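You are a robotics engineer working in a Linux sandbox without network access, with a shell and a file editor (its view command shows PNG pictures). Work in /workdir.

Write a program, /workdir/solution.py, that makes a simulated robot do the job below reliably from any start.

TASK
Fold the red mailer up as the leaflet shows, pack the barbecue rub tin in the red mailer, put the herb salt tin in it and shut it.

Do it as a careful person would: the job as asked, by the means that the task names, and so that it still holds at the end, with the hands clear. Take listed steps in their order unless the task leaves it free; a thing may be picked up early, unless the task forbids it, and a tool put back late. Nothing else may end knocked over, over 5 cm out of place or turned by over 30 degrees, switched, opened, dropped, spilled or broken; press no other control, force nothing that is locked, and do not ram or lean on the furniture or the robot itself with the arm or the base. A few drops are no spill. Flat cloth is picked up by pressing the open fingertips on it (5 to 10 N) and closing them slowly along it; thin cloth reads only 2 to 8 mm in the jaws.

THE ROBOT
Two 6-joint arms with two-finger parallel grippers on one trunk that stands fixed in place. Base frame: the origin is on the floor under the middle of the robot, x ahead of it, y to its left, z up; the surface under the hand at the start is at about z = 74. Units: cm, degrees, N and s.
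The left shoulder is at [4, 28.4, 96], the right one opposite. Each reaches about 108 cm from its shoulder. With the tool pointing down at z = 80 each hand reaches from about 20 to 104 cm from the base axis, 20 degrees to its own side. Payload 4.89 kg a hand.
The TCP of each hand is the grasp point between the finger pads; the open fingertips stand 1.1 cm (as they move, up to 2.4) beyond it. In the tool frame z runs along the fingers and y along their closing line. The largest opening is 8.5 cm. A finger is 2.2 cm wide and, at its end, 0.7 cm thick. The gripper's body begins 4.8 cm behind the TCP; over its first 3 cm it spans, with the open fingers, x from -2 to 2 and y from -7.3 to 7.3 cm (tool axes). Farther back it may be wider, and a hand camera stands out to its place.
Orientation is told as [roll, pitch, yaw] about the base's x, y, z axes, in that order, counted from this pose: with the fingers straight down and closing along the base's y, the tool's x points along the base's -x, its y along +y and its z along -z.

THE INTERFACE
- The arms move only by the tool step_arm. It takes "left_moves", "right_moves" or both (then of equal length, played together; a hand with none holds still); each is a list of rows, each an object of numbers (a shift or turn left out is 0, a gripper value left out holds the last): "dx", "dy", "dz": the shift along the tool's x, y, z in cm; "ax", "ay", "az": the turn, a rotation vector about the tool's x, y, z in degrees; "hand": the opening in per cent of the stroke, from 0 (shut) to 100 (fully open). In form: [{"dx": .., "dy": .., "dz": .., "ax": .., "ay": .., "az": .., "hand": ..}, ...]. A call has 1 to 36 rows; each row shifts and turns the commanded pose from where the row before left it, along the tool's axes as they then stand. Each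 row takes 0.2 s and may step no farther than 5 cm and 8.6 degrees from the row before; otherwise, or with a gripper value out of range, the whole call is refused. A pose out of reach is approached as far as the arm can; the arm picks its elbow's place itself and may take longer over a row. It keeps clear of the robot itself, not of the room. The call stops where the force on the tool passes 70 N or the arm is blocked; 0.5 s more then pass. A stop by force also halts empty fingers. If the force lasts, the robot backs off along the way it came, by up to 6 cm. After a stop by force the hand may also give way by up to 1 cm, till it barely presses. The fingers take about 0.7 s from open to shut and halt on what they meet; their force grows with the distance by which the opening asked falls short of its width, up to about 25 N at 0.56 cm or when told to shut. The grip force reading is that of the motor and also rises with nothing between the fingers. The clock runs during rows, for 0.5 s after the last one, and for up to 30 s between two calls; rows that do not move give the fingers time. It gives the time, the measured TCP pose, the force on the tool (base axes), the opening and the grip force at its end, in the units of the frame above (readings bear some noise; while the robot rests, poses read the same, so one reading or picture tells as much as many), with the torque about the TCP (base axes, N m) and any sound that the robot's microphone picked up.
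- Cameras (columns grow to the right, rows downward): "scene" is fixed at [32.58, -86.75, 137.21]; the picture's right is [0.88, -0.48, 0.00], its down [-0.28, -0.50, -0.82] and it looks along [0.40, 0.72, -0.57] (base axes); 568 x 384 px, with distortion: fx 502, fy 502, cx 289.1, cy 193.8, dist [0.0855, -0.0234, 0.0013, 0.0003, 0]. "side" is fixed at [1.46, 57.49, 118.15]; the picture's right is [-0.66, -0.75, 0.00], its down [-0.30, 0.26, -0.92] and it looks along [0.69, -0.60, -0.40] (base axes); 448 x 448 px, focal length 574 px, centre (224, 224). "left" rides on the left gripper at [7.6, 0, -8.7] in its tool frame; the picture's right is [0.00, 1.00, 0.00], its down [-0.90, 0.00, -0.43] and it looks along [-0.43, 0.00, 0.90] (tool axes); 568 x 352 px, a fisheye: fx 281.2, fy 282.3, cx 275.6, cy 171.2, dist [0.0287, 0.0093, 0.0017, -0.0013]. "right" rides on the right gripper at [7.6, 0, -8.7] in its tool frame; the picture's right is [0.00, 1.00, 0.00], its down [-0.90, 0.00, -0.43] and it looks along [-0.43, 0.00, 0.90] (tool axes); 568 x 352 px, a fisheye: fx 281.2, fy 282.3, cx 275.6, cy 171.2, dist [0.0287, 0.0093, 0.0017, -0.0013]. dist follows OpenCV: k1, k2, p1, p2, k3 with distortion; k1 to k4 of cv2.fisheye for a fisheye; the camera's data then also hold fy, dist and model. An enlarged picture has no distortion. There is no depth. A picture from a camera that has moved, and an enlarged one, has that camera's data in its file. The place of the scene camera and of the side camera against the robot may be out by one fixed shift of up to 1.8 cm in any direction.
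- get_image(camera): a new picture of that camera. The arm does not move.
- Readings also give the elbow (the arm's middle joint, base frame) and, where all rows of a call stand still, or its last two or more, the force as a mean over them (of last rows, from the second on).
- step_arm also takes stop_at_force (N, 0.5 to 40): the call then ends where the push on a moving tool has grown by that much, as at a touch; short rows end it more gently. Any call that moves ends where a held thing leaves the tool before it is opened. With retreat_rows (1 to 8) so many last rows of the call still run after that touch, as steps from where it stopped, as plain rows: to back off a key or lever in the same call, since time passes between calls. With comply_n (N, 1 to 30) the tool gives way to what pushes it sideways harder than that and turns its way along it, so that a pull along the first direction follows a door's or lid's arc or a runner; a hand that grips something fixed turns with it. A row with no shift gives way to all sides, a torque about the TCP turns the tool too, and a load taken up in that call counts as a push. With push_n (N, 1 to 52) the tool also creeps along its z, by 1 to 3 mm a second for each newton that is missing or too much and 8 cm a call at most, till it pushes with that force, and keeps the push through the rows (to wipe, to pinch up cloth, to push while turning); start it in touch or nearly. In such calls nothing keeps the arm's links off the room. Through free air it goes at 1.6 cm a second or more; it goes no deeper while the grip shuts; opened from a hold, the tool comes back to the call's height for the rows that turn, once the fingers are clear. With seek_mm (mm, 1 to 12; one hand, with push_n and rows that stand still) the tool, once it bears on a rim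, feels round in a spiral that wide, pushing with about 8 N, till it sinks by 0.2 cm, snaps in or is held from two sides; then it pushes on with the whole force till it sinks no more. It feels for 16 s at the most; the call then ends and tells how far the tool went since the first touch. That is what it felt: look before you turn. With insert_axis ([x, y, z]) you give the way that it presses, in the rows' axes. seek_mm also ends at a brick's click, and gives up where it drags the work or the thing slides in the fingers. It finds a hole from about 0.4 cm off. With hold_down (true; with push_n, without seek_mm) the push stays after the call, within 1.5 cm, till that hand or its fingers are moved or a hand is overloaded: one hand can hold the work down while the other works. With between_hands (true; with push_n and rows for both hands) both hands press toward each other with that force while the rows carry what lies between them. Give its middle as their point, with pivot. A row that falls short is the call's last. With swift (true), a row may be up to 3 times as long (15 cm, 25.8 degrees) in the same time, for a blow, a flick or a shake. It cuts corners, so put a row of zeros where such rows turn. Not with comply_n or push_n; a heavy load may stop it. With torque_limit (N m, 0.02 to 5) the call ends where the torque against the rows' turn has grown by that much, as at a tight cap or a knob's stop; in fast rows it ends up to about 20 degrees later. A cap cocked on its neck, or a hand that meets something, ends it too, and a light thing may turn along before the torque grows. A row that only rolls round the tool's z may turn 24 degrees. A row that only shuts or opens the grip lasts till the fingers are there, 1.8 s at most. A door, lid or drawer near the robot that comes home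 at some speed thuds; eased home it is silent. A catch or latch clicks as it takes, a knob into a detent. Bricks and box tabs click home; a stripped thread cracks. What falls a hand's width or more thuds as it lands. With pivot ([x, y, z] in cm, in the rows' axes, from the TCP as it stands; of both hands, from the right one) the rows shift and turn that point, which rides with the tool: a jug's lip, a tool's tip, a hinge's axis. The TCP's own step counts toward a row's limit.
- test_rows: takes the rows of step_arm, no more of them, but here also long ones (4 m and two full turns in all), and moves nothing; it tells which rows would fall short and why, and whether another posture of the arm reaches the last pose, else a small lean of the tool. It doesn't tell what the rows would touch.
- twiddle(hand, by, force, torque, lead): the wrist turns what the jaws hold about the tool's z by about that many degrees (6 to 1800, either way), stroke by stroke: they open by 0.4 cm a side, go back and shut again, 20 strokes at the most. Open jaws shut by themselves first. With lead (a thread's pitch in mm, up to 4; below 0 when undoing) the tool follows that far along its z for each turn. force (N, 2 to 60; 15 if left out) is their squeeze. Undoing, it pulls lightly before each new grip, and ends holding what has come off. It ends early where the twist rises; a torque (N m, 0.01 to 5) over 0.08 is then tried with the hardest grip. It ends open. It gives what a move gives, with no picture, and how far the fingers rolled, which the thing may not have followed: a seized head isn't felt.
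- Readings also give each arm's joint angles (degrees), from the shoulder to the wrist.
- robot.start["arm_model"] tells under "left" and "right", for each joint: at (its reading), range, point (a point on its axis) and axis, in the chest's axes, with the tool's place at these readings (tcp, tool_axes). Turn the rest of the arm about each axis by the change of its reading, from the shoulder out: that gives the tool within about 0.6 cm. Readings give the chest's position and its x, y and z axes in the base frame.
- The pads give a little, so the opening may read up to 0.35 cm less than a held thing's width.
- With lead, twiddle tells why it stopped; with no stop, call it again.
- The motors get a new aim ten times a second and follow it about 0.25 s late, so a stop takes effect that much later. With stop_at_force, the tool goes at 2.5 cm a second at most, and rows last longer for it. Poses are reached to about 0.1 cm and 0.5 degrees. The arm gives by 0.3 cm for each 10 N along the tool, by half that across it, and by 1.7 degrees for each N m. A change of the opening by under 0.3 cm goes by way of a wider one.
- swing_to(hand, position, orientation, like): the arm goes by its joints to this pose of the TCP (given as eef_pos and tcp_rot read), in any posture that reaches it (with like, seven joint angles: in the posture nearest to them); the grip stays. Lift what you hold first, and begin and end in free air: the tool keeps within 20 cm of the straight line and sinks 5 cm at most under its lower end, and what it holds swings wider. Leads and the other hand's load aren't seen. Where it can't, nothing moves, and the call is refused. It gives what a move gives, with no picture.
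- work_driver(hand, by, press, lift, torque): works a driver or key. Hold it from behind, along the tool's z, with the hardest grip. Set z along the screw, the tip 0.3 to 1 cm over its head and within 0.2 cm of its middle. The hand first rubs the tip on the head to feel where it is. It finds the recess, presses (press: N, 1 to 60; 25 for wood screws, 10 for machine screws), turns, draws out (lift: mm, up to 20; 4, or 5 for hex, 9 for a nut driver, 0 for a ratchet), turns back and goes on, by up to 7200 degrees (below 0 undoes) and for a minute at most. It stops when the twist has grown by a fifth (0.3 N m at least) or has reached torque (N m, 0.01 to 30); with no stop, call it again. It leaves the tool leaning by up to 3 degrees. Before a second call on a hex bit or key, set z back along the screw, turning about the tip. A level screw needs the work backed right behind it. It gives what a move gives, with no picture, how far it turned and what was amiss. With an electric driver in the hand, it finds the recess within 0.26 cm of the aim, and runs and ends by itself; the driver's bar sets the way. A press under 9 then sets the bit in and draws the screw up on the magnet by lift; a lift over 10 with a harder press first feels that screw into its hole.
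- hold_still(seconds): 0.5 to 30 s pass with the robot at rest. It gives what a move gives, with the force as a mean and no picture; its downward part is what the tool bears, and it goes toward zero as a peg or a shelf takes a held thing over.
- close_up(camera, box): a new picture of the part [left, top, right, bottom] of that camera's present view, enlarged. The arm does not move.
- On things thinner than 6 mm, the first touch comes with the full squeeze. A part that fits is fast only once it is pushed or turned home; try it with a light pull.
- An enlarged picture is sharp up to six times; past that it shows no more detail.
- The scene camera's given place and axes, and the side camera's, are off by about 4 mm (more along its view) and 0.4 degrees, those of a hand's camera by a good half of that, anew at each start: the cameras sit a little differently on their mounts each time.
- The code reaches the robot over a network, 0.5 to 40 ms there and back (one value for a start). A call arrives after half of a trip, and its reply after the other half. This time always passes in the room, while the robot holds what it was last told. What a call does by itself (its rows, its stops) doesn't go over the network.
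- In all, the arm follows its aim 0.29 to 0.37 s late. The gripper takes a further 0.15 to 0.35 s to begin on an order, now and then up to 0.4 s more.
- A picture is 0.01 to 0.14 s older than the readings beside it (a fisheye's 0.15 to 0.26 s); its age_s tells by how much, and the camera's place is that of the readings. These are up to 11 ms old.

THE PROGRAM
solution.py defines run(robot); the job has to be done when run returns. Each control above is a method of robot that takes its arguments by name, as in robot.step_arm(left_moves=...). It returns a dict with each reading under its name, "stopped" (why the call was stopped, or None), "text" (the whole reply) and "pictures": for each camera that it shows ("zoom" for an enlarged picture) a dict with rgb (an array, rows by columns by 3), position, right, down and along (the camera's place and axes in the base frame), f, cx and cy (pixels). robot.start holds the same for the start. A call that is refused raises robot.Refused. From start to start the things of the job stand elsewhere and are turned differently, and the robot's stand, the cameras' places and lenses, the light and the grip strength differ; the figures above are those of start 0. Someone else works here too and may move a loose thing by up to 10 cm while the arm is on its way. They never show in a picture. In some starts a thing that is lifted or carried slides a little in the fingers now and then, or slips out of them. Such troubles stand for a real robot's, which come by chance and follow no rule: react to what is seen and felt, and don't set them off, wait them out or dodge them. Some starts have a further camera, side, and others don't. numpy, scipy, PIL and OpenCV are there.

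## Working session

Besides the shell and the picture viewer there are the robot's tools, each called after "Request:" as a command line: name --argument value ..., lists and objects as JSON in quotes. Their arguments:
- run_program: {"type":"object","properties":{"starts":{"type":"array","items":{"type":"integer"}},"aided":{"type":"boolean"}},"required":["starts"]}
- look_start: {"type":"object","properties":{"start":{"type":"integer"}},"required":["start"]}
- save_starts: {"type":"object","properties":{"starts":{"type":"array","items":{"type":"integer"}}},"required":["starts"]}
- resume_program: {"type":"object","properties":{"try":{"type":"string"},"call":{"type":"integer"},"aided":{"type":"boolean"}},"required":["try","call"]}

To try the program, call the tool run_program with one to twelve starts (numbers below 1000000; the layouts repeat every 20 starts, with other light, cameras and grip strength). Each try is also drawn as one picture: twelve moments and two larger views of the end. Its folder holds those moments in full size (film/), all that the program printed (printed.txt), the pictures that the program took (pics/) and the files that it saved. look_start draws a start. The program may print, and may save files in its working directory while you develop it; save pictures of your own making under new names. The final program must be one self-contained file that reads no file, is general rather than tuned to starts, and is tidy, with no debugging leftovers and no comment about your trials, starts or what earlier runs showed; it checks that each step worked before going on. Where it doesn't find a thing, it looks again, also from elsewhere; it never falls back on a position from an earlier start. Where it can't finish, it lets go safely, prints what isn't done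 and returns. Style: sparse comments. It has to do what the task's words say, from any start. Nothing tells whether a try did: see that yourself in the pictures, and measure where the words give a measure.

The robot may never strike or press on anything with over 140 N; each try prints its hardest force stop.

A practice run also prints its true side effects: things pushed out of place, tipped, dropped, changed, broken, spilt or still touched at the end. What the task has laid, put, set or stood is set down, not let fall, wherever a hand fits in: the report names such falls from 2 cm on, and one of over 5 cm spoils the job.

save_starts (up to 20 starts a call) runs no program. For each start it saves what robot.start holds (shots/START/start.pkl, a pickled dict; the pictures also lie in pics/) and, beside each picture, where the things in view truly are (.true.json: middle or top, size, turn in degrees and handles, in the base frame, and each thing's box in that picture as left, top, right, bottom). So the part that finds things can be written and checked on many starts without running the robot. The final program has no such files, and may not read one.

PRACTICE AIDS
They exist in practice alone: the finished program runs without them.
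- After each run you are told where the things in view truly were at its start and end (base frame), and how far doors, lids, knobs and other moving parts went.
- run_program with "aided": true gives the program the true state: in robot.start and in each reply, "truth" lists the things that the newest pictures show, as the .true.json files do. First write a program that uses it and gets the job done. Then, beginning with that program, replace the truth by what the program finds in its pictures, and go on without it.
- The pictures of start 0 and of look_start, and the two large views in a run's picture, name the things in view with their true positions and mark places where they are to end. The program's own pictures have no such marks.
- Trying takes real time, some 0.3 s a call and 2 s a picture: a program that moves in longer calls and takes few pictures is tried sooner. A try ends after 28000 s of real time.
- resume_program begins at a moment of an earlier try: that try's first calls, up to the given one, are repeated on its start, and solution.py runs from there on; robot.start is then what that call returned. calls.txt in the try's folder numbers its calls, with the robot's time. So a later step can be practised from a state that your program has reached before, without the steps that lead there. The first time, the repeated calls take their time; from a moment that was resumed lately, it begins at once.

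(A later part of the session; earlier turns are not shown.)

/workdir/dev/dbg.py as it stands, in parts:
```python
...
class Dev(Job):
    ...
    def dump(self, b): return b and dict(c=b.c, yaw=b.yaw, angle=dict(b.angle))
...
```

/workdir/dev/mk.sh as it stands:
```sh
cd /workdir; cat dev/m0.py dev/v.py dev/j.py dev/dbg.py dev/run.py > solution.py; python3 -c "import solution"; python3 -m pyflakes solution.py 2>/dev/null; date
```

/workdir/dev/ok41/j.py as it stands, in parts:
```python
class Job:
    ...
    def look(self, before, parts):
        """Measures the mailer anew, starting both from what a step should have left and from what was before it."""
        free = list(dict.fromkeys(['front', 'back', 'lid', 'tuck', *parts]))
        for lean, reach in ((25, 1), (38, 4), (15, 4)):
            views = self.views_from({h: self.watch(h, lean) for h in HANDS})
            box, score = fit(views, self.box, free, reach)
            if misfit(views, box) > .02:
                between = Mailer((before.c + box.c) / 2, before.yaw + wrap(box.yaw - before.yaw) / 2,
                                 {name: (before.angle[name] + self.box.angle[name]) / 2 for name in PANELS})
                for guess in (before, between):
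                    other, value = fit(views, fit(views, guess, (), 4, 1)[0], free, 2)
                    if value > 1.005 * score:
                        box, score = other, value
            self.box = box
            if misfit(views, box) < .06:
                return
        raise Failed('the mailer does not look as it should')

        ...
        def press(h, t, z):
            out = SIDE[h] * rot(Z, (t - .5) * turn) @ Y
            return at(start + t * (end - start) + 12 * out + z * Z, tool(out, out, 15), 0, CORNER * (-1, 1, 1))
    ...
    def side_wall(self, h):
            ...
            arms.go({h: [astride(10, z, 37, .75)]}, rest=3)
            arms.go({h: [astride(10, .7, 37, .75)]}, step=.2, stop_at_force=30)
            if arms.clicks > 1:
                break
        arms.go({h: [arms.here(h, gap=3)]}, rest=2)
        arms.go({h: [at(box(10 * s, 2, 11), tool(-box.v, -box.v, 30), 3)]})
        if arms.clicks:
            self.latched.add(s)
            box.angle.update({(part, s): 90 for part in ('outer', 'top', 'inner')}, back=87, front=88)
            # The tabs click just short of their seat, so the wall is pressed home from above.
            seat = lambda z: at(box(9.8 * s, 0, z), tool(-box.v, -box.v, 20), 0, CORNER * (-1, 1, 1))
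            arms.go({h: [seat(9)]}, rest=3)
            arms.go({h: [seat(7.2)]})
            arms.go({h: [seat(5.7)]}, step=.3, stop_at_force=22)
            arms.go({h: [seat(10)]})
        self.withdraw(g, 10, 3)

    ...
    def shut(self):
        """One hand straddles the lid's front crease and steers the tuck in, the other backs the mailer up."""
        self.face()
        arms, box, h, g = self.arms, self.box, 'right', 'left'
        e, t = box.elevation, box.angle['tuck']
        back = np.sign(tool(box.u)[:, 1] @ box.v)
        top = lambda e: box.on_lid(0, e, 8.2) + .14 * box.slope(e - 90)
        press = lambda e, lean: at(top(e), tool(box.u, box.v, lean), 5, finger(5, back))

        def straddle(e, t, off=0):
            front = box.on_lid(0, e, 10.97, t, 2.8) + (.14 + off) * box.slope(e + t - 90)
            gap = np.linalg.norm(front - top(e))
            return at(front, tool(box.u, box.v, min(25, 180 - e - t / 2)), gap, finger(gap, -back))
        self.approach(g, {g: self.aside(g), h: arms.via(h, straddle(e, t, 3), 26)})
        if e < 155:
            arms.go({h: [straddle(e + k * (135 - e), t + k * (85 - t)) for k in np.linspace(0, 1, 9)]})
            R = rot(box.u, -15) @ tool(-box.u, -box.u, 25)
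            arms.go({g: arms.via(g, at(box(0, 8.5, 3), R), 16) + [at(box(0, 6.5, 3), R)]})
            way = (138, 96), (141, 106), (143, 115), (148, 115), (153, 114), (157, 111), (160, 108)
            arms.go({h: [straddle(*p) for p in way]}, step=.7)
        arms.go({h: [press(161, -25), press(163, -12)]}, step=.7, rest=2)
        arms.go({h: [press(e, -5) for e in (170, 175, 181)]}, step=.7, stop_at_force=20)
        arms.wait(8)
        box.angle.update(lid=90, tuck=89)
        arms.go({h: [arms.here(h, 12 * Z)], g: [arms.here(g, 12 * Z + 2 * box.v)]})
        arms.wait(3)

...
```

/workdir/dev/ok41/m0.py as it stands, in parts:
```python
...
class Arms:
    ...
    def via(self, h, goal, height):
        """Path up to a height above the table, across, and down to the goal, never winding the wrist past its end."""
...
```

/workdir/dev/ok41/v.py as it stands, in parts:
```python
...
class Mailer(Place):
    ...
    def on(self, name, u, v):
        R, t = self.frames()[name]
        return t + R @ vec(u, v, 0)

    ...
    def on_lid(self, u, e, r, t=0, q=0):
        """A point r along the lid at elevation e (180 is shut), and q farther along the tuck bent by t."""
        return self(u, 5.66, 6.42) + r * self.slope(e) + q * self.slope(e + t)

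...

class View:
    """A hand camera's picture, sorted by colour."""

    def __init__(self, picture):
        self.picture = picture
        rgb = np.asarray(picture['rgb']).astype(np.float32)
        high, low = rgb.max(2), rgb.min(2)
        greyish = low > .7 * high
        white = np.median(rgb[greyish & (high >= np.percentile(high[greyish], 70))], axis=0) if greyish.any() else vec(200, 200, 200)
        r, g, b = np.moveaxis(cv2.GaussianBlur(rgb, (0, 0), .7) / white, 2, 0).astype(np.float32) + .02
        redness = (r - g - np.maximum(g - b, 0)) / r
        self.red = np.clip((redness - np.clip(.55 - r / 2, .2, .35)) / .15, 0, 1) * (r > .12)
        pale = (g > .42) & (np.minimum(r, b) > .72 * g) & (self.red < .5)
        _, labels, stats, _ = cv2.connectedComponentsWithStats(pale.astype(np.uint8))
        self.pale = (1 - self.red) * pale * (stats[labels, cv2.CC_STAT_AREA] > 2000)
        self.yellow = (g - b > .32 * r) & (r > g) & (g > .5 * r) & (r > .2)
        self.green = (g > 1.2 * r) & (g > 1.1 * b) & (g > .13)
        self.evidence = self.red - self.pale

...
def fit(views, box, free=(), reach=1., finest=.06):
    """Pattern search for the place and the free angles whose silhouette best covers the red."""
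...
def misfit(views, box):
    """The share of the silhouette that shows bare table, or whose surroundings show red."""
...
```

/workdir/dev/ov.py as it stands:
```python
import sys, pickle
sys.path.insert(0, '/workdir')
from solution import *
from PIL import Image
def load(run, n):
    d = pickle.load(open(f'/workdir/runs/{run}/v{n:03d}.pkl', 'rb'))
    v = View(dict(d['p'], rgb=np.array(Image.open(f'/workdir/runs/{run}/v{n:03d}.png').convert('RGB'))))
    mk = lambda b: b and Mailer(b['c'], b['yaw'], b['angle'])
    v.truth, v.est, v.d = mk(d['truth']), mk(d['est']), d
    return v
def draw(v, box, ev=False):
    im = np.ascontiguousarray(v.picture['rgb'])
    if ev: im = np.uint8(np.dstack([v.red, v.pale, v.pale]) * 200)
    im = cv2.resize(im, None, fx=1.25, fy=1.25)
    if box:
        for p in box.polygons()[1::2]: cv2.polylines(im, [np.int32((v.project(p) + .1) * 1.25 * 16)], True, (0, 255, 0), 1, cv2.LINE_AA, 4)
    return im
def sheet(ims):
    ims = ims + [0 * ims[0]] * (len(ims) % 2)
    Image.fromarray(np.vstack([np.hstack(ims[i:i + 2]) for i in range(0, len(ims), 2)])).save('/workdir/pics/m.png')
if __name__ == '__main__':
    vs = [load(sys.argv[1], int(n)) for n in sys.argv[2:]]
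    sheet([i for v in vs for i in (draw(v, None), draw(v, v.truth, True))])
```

View /workdir/pics/m.png

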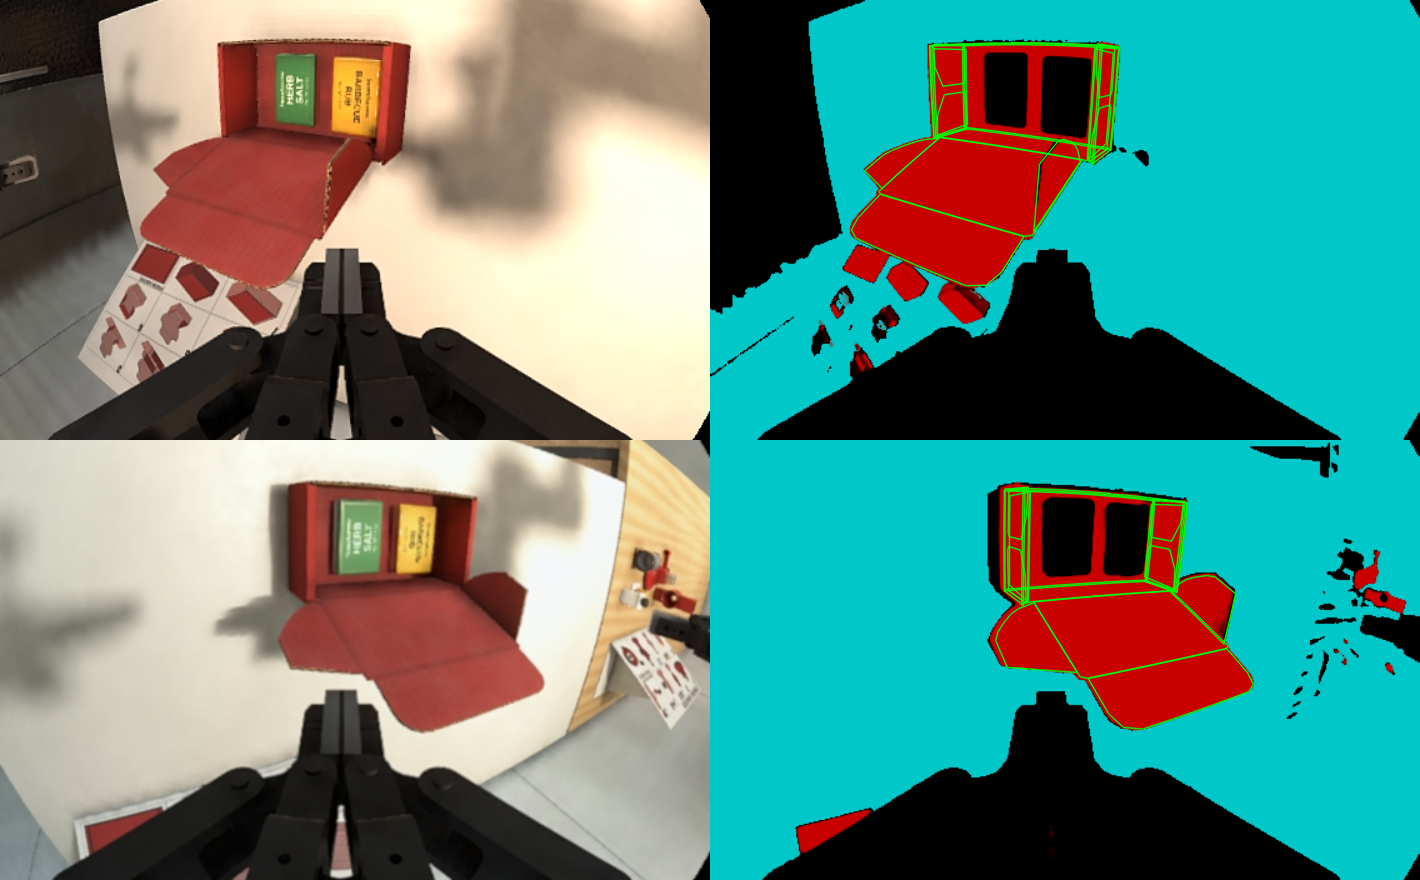

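```bash
cd /workdir; cat > dev/evl.py <<'E'
import sys, re, glob, pickle
sys.path.insert(0, '/workdir/dev'); sys.path.insert(0, '/workdir')
from ov import *
from multiprocessing import Pool
cv2.setNumThreads(1)
def parts(step):
    s = -1 if 'left' in step else 1
    if 'front wall' in step: return [('front ear', -1), ('front ear', 1)]
    if 'ears' in step: return [('front ear', s), ('back ear', s)]
    if 'side wall' in step: return [(n, s) for n in ('outer', 'top', 'inner')]
    if 'wing' in step: return [('wing', s)]
    return []
def jobs():
    for d in sorted(glob.glob('runs/037_*') + glob.glob('runs/04[01]_*')):
        step, locked = '', False
        for l in open(d + '/log.txt'):
            if l.startswith('## ') and 'FAILED' not in l:
                step = l[3:].strip(); locked |= 'lock the right' in step
            m = re.match(r'# (\d+) look', l)
            if m: yield d[5:], int(m.group(1)), step, locked
def big(v):
    n, lab = cv2.connectedComponents((v.red > 0).astype(np.uint8))
    v.red = v.red * (np.bincount(lab.ravel(), v.red.ravel())[lab] > 1500)
    v.red = v.red.astype(np.float32); v.evidence = (v.red - v.pale).astype(np.float32)
def err(b, t):
    P = lambda m: np.array([m(0, 0), m.on('front', 0, -11.95), m.on('tuck', 0, 28.5), m.on_lid(0, m.elevation, 10.97), m.on_lid(0, m.elevation, 10.97, m.angle['tuck'], 3)])
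    return np.r_[np.linalg.norm(P(b) - P(t), axis=1), b.angle['back'] - t.angle['back'], b.angle['tuck'] - t.angle['tuck'], b.elevation - t.elevation]
def one(j):
    run, n, step, locked = j
    vs = [load(run, n - 1), load(run, n)]; t, est = vs[1].truth, vs[1].est
    st = pickle.load(open(f'runs/{run}/s{n:03d}.state', 'rb'))['box']; a = Mailer(st['c'], st['yaw'], st['angle']); ma = misfit(vs, a)
    for v in vs: big(v)
    free = ['front', 'back', 'lid', 'tuck'] + parts(step)
    if locked:
        est.angle.update(front=88.5, back=90, lid=est.elevation - 90); free = free[2:]
    b = fit(vs, est, free)[0]
    if b.angle['back'] < 15 and b.elevation < 6:
        b.angle.update(back=0, lid=0, tuck=0); b = fit(vs, b, [k for k in free if k not in ('back', 'lid')])[0]
    return j, np.r_[err(a, t), ma], np.r_[err(b, t), misfit(vs, b)]
if __name__ == '__main__':
    J = list(jobs()); print(len(J))
    with Pool(2) as p: R = p.map(one, J)
    pickle.dump(R, open('/tmp/evl.pkl', 'wb'))
E
cat > dev/evl2.py <<'E'
import pickle, re, numpy as np
np.set_printoptions(precision=2, suppress=True, linewidth=200)
R = pickle.load(open('/tmp/evl.pkl', 'rb')); G = {}
for j, a, b in R: G.setdefault(re.sub('left |right |barbecue rub |herb salt ', '', j[2]), []).append((a, b))
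print('base front tucktip crease tuckgrip | back tuck elev | 100 mis')
for k, g in G.items():
    g = np.abs(np.array(g)); g[..., -1] *= 100
    print(k, len(g))
    for i, n in enumerate('AB'): print('  ', n, 'rms', np.sqrt((g[:, i] ** 2).mean(0)), 'max', g[:, i].max(0))
E
time python3 dev/evl.py && python3 dev/evl2.py
```

```text
399
base front tucktip crease tuckgrip | back tuck elev | 100 mis
move the tin aside 43
   A rms [0.21 0.37 0.38 0.28 0.26 1.38 3.33 0.94 0.21] max [ 0.36  0.99  0.83  0.55  0.46  3.75 11.25  2.5   0.48]
   B rms [0.21 0.39 0.37 0.2  0.26 0.   3.05 0.   0.22] max [0.36 1.05 0.73 0.37 0.43 0.   7.5  0.   0.56]
lay the blank out 66
   A rms [0.26 0.46 0.38 0.46 0.37 2.7  5.22 2.03 0.16] max [ 0.56  0.87  1.09  1.16  0.84  7.4  18.55  5.62  0.27]
   B rms [0.27 0.46 0.36 0.24 0.28 0.05 2.56 0.06 0.16] max [0.66 0.88 0.72 0.57 0.59 0.2  7.2  0.2  0.27]
raise the back wall 25
   A rms [0.39 0.54 0.61 0.54 0.49 2.36 8.06 2.54 0.38] max [ 0.67  0.81  1.34  1.5   1.66  7.5  18.65  7.05  1.28]
   B rms [0.39 0.54 0.6  0.51 0.49 1.83 7.72 2.38 0.29] max [ 0.67  0.81  1.34  1.5   1.66  4.55 18.65  7.05  0.52]
turn the mailer to the robot 48
   A rms [0.18 0.43 0.32 0.54 0.49 2.76 4.75 2.42 1.09] max [ 0.56  0.85  0.98  1.99  1.61  9.6  17.48 10.1   1.57]
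   B rms [0.18 0.43 0.32 0.53 0.5  2.76 4.57 2.42 0.84] max [ 0.56  0.85  0.98  1.99  1.61  9.6  17.48 10.1   1.57]
fold the ears in 24
   A rms [0.16 0.52 0.29 0.65 0.51 3.15 6.49 3.12 1.  ] max [ 0.27  1.19  0.72  2.32  1.83 11.15 21.75 12.2   1.54]
   B rms [0.16 0.52 0.29 0.65 0.51 3.15 6.49 3.12 0.78] max [ 0.27  1.19  0.72  2.32  1.83 11.15 21.75 12.2   1.47]
lock the side wall 48
   A rms [0.26 0.52 0.22 0.55 0.42 2.74 5.46 2.36 1.29] max [ 0.83  2.09  0.41  1.6   1.17  8.7  14.8   6.4   2.42]
   B rms [0.3  0.49 0.21 0.5  0.4  2.45 5.3  2.22 0.97] max [ 0.5   2.09  0.48  1.6   1.17  8.6  14.8   6.4   2.8 ]
pack the tin 49
   A rms [0.27 0.51 0.24 0.47 0.42 2.72 4.05 2.08 1.5 ] max [ 0.73  1.29  0.43  1.31  1.08  7.5  11.12  5.6   2.89]
   B rms [0.36 0.38 0.22 0.33 0.32 2.48 3.88 1.64 1.1 ] max [0.56 0.6  0.41 0.74 0.63 4.3  9.97 3.3  2.83]
fold the wing 48
   A rms [0.44 0.57 0.33 0.75 0.71 5.23 6.89 3.63 1.99] max [ 1.16  1.44  0.8   1.68  1.68 12.95 22.5   8.72  4.78]
   B rms [0.37 0.35 0.31 0.41 0.35 1.4  5.75 3.07 1.55] max [ 0.68  0.58  0.55  0.84  0.69  6.3  14.8   6.95  4.06]
fold the tuck 24
   A rms [0.42 0.54 0.33 0.65 0.67 5.7  4.74 2.9  0.92] max [ 1.01  0.97  0.54  1.49  1.61 13.7   8.67  6.1   2.24]
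   B rms [0.39 0.38 0.32 0.34 0.3  1.09 5.45 2.56 0.9 ] max [0.58 0.55 0.52 0.51 0.47 1.3  9.4  4.1  1.49]
shut the lid 24
   A rms [0.4  0.47 1.06 1.04 1.08 3.87 3.6  4.98 0.67] max [ 1.2   0.91  1.82  1.81  2.   13.3  13.95  8.52  2.2 ]
   B rms [0.29 0.31 1.26 1.15 1.17 1.2  0.86 5.79 1.5 ] max [ 0.43  0.54  3.14  2.75  2.86  1.2   1.5  14.2   2.27]
real	2m40.700s
user	5m7.717s
sys	0m2.766s
```

```bash
cd /workdir; python3 - <<'E'
import pickle, numpy as np
R = pickle.load(open('/tmp/evl.pkl', 'rb'))
print(np.round([b[7] for j, a, b in R if 'shut' in j[2]]))
E
sed -i 's/front=88.5, back=90/front=92, back=90/; s/J = list(jobs())/J = [j for j in jobs() if j[3]]/' dev/evl.py; python3 dev/evl.py && python3 dev/evl2.py | grep -v '^   A';  python3 - <<'E'
import pickle, numpy as np
R = pickle.load(open('/tmp/evl.pkl', 'rb'))
print(np.round([b[7] for j, a, b in R if 'shut' in j[2]]))
print([(j[:2], round(b[-1],3)) for j, a, b in R if b[-1]>.025])
E
```

```text
[-8. -8.  2.  6. 11.  5.  5. -2. -4. -8. -7.  1.  1.  2.  4. -0. -4.  5.
 -4.  1. 14. -2.  5.  4.]
169
base front tucktip crease tuckgrip | back tuck elev | 100 mis
lock the side wall 24
   B rms [0.23 0.58 0.32 0.34 0.42 2.35 3.02 1.32 1.07] max [0.42 0.81 0.6  0.63 0.76 4.3  7.38 2.75 2.7 ]
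pack the tin 49
   B rms [0.24 0.58 0.24 0.32 0.35 2.48 3.58 1.21 1.14] max [ 0.41  0.82  0.62  0.74  0.78  4.3  13.    3.55  3.03]
fold the wing 48
   B rms [0.23 0.47 0.3  0.37 0.32 1.4  5.63 2.05 1.56] max [ 0.48  0.76  0.74  0.83  0.86  6.3  16.35  4.9   4.  ]
fold the tuck 24
   B rms [0.32 0.5  0.33 0.33 0.31 1.09 4.06 1.52 0.78] max [0.74 0.71 0.52 0.56 0.51 1.3  6.   2.65 2.46]
shut the lid 24
   B rms [0.31 0.33 1.15 1.04 1.08 1.2  0.84 5.23 0.56] max [ 0.52  0.51  3.    2.71  2.76  1.2   1.5  14.2   1.01]
[ 3. -3.  1.  5. 11.  5.  5. -2. -4. -6. -3.  1.  1. -4. -6.  1. -4. -6.
 -3.  1. 14. -2.  5.  4.]
[(('037_start0', 259), np.float64(0.027)), (('037_start0', 276), np.float64(0.028)), (('037_start14', 243), np.float64(0.027)), (('037_start14', 260), np.float64(0.029)), (('040_start33', 205), np.float64(0.027)), (('040_start33', 243), np.float64(0.026)), (('041_start35', 277), np.float64(0.04)), (('041_start35', 294), np.float64(0.036)), (('041_start37', 242), np.float64(0.027)), (('041_start37', 259), np.float64(0.03)), (('041_start37', 276), np.float64(0.034)), (('041_start37', 293), np.float64(0.035))]
```

```bash
cd /workdir; python3 - <<'E'
p='dev/v.py'; s=open(p).read()
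old=s[s.index("        self.red = np.clip("):s.index("        self.yellow = ")]
new='''        red = np.clip((redness - np.clip(.55 - r / 2, .2, .35)) / .15, 0, 1) * (r > .12)
        pale = (g > .42) & (np.minimum(r, b) > .72 * g) & (red < .5)
        self.red, self.pale = large(red, 1500), large((1 - red) * pale, 2000)
'''
s=s.replace(old,new)
s=s.replace('''class View:
''','''def large(image, area):
    """The picture without its small patches, such as print and the leaflet's drawings."""
    labels = cv2.connectedComponents((image > 0).astype(np.uint8))[1]
    return (image * (np.bincount(labels.ravel(), image.ravel())[labels] > area)).astype(np.float32)


class View:
''')
open(p,'w').write(s)
p='dev/j.py'; s=open(p).read()
s=s.replace('''        free = list(dict.fromkeys(['front', 'back', 'lid', 'tuck', *parts]))
        for lean, reach in ((25, 1), (38, 4), (15, 4)):
''','''        walls = [] if len(self.latched) == 2 else ['front', 'back']
        free = [*walls, 'lid', 'tuck', *parts]
        # A gap under the lid shows only from low down.
        first = 55 if self.box.elevation > 150 else 25
        for lean, reach, limit in ((first, 1, .06), (38, 4, .08), (15, 4, .12)):
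''')
s=s.replace('''            self.box = box
            if misfit(views, box) < .06:
''','''            if box.angle['back'] < 15 and box.elevation < 8:
                box.angle.update(back=0, lid=0, tuck=box.elevation + box.angle['tuck'])
                box = fit(views, box, ['front', 'tuck', *parts])[0]
            self.box = box
            if misfit(views, box) < limit:
''')
s=s.replace("back=87, front=88)","back=90, front=91)")
s=s.replace("h: arms.via(h, straddle(e, t, 3), 26)})\n        if e < 155:","h: arms.via(h, straddle(e, t, 3) if e < 155 else press(155, -25), 26)})\n        if e < 155:")
open(p,'w').write(s)
E
git diff --no-index --stat dev/ok41/j.py dev/j.py; diff dev/ok41/j.py dev/j.py; sh dev/mk.sh; cd /tmp/mock; for e in 31.5 51.5; do timeout 250 python3 /workdir/dev/mock.py $e 10 | tail -3; done; cat /workdir/dev/mock.py | head -70; cat /workdir/dev/evalv.py
```

```text
54,55c54,58
<         free = list(dict.fromkeys(['front', 'back', 'lid', 'tuck', *parts]))
<         for lean, reach in ((25, 1), (38, 4), (15, 4)):
---
>         walls = [] if len(self.latched) == 2 else ['front', 'back']
>         free = [*walls, 'lid', 'tuck', *parts]
>         # A gap under the lid shows only from low down.
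>         first = 55 if self.box.elevation > 150 else 25
>         for lean, reach, limit in ((first, 1, .06), (38, 4, .08), (15, 4, .12)):
64a68,70
>             if box.angle['back'] < 15 and box.elevation < 8:
>                 box.angle.update(back=0, lid=0, tuck=box.elevation + box.angle['tuck'])
>                 box = fit(views, box, ['front', 'tuck', *parts])[0]
66c72
<             if misfit(views, box) < .06:
---
>             if misfit(views, box) < limit:
346c352
<             box.angle.update({(part, s): 90 for part in ('outer', 'top', 'inner')}, back=87, front=88)
---
>             box.angle.update({(part, s): 90 for part in ('outer', 'top', 'inner')}, back=90, front=91)
507c513
<         self.approach(g, {g: self.aside(g), h: arms.via(h, straddle(e, t, 3), 26)})
---
>         self.approach(g, {g: self.aside(g), h: arms.via(h, straddle(e, t, 3) if e < 155 else press(155, -25), 26)})
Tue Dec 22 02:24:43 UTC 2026
Both tins are packed and the mailer is shut.
529.0000000000001 228 70
529.2000000000002 228 70
('right', 'tuck', 909) [ 20.  58.  21.  68.  86. -70.] 0.0 [ 75.  -0. 100.]
('right', 'shut', 932) [ 21.  59.  19.  55.  81. -71.] 0.0 [ 70.   0. 100.]
import sys, pickle, traceback
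sys.path.insert(0,'/workdir')
import solution as S
from solution import *
sys.path.insert(0,'/workdir/dev'); import kin
n=5; E=float(sys.argv[1]); W={}
st=pickle.load(open(f'/workdir/shots/{n}/start.pkl','rb'))
def stack():
    f=sys._getframe(1); o={}
    while f: o.setdefault(f.f_code.co_name,f); f=f.f_back
    return o
class Mock:
    class Refused(Exception): pass
    def __init__(s):
        s.start=st; a=Arms(s); s.P={h:a.pose(h) for h in HANDS}; s.g={h:8.5 for h in HANDS}; s.t=0; s.job=None
        s.q={h:kin.track(h,*s.P[h])[0] for h in HANDS}; s.b=Mailer((E+22,4),float(sys.argv[2]) if len(sys.argv)>2 else 130); s.tins={'y':Place((E+14,35),30),'g':Place((E+30,-33),100)}; s.held={}; s.pics=0; s.calls=0
    def reply(s,text=''):
        r={'t':s.t,'stopped':None,'text':text}
        for h in HANDS:
            p,R=s.P[h]; r[h+'_eef_pos']=list(p); r[h+'_tcp_rot']=list(Rotation.from_matrix(R@np.diag([-1.,1,-1])).as_euler('xyz',degrees=True)); r[h+'_wrist_force']=[0,0,0]
            r[h+'_grip_width']=5.4 if h in s.held else max(.28,s.g[h])
        return r
    def step_arm(s,**k):
        s.calls+=1
        for h in HANDS:
            rows=k.get(h+'_moves')
            if not rows: continue
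            assert len(rows)<=36
            for r in rows:
                p,R=s.P[h]; d=vec(*[r.get(a,0) for a in('dx','dy','dz')]); w=vec(*[r.get(a,0) for a in('ax','ay','az')])
                assert np.linalg.norm(d)<=5 and np.linalg.norm(w)<=8.6
                s.P[h]=p+R@d,R@Rotation.from_rotvec(w,degrees=True).as_matrix()
                s.q[h],e,mg=kin.ik(h,*s.P[h],s.q[h]); q=s.q[h]
                if q[2]<25 or e>.1 or mg<8 or not 12<q[4]%180<168:
                    f=sys._getframe(1)
                    while f.f_code.co_name in('go','f','push','approach','views_from','withdraw','hold','clamp'): f=f.f_back
                    key=h,f.f_code.co_name,f.f_lineno
                    if key not in W or q[2]<W[key][0][2]: W[key]=(q.round(),round(e,1),s.P[h][0].round())
                    if q[2]<8: s.q[h][2]=8
                if 'hand' in r: s.g[h]=r['hand']*.085
            p,R=s.P[h]
            for c,t in s.tins.items():
                if s.g[h]<1 and h not in s.held and 'pick' in stack() and np.linalg.norm(p-t.c)<4: s.held[h]=c
            if s.g[h]>6: s.held.pop(h,None)
            if h in s.held: s.tins[s.held[h]]=Place(p,np.degrees(np.arctan2(R[1,0],R[0,0])))
            m=len(rows)
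        s.t+=.2*m+.5
        return s.reply('heard: click, click' if 'side_wall' in stack() else '')
    def hold_still(s,seconds): s.t+=seconds; return s.reply()
    def get_image(s,camera):
        s.pics+=1; f=stack()
        if s.job.box is not None and 'survey' not in f: s.b=s.job.box.changed((),np.zeros(3))
        if 'pry' in f: s.b.angle[f['pry'].f_locals['name']]=24
        if 'look' in f and s.b.angle['wing',1]>70 and s.b.angle['tuck']<20: s.b.angle['tuck']=-14
        p,R=s.P[camera]; pic=dict(st['pictures'][camera]); pic.update(position=p+R@vec(7.6,0,-8.7),right=R@Y,down=R@unit(vec(-.9,0,-.43)),along=R@unit(vec(-.43,0,.9)))
        v=View(pic); im=np.zeros((352,568,3),np.uint8)+np.uint8([70,55,40])
        im[v.silhouette([faces([(E,-63),(115,-63),(115,58),(E,58)])[0]+74*Z])>0]=220
        im[v.silhouette(s.b.polygons())>0]=(190,55,55)
        for c,t in s.tins.items(): im[v.silhouette([np.array([t(a,b,1.9) for a,b in((4.2,2.7),(-4.2,2.7),(-4.2,-2.7),(4.2,-2.7))])])>0]=(230,180,30) if c=='y' else (40,130,70)
        pic['rgb']=im
        return {'pictures':{camera:pic}}
S.mount_error=lambda *a: np.zeros(3)
m=Mock(); j=(Dev(Spy(m)) if hasattr(S,'Dev') else Job(m)); m.job=j; j.work(); print(m.t,m.calls,m.pics)
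for k,v in W.items(): print(k,*v)
import sys; sys.path.insert(0,'/workdir/dev')
from ov import *
import glob
from multiprocessing import Pool
def job(a):
    run, n, by = a
    v = load(run, n); t = v.truth
    if by == 'pry':
        name = 'front' if v.est.angle['front'] < 60 else 'tuck'
        b = fit([v], v.est, [name])[0]
        return f'{run} {n} pry {name} {b.angle[name]:.0f} ({t.angle[name]:.0f})', None
    vs = [load(run, n - 1), v]
    free = ['front', 'back', 'lid', 'tuck'] + [k for k in PANELS if not isinstance(k, str) and abs(t.angle[k] - v.est.angle[k]) > 3]
    b = fit(vs, v.est, free)[0]
    return None, [*(b.c - t.c)[:2], wrap(b.yaw - t.yaw), b.angle['front'] - t.angle['front'], b.angle['back'] - t.angle['back'], b.elevation - t.elevation, misfit(vs, b), t.angle['front'], t.angle['back']]
jobs = []
for run in sys.argv[1:]:
    last = None
    for f in sorted(glob.glob(f'runs/{run}/v*.pkl')):
        d = pickle.load(open(f, 'rb')); n = int(f[-7:-4])
        if d['est'] and d['truth']:
            if d['by'] == 'pry': jobs.append((run, n, 'pry'))
            elif d['h'] == 'right' and last == (n - 1, 'left', d['by']) and d['by'] in ('views_from', '<listcomp>') and d['truth']['angle'].get(('outer', -1), 0) != 0 or d['h'] == 'right' and last == (n - 1, 'left', d['by']) and d['by'] == 'views_from': jobs.append((run, n, 'look'))
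        last = (n, d['h'], d['by'])
with Pool(8) as p: res = p.map(job, jobs)
print('; '.join(r[0][8:] for r in res if r[0]))
E = np.array([r[1] for r in res if r[1]])
for name, m in (('flat', E[:, 7] < 30), ('front', (E[:, 7] > 30) & (E[:, 8] < 30)), ('both', (E[:, 8] > 60) & (E[:, 8] < 83)), ('latched', E[:, 8] > 83)):
    e = E[m, :7]; print(name, m.sum(), 'med', np.median(e, 0), 'mad', np.median(abs(e - np.median(e, 0)), 0), 'mis', np.round(np.percentile(e[:, 6], (50, 90, 100)), 3))bash: git: command not found
```

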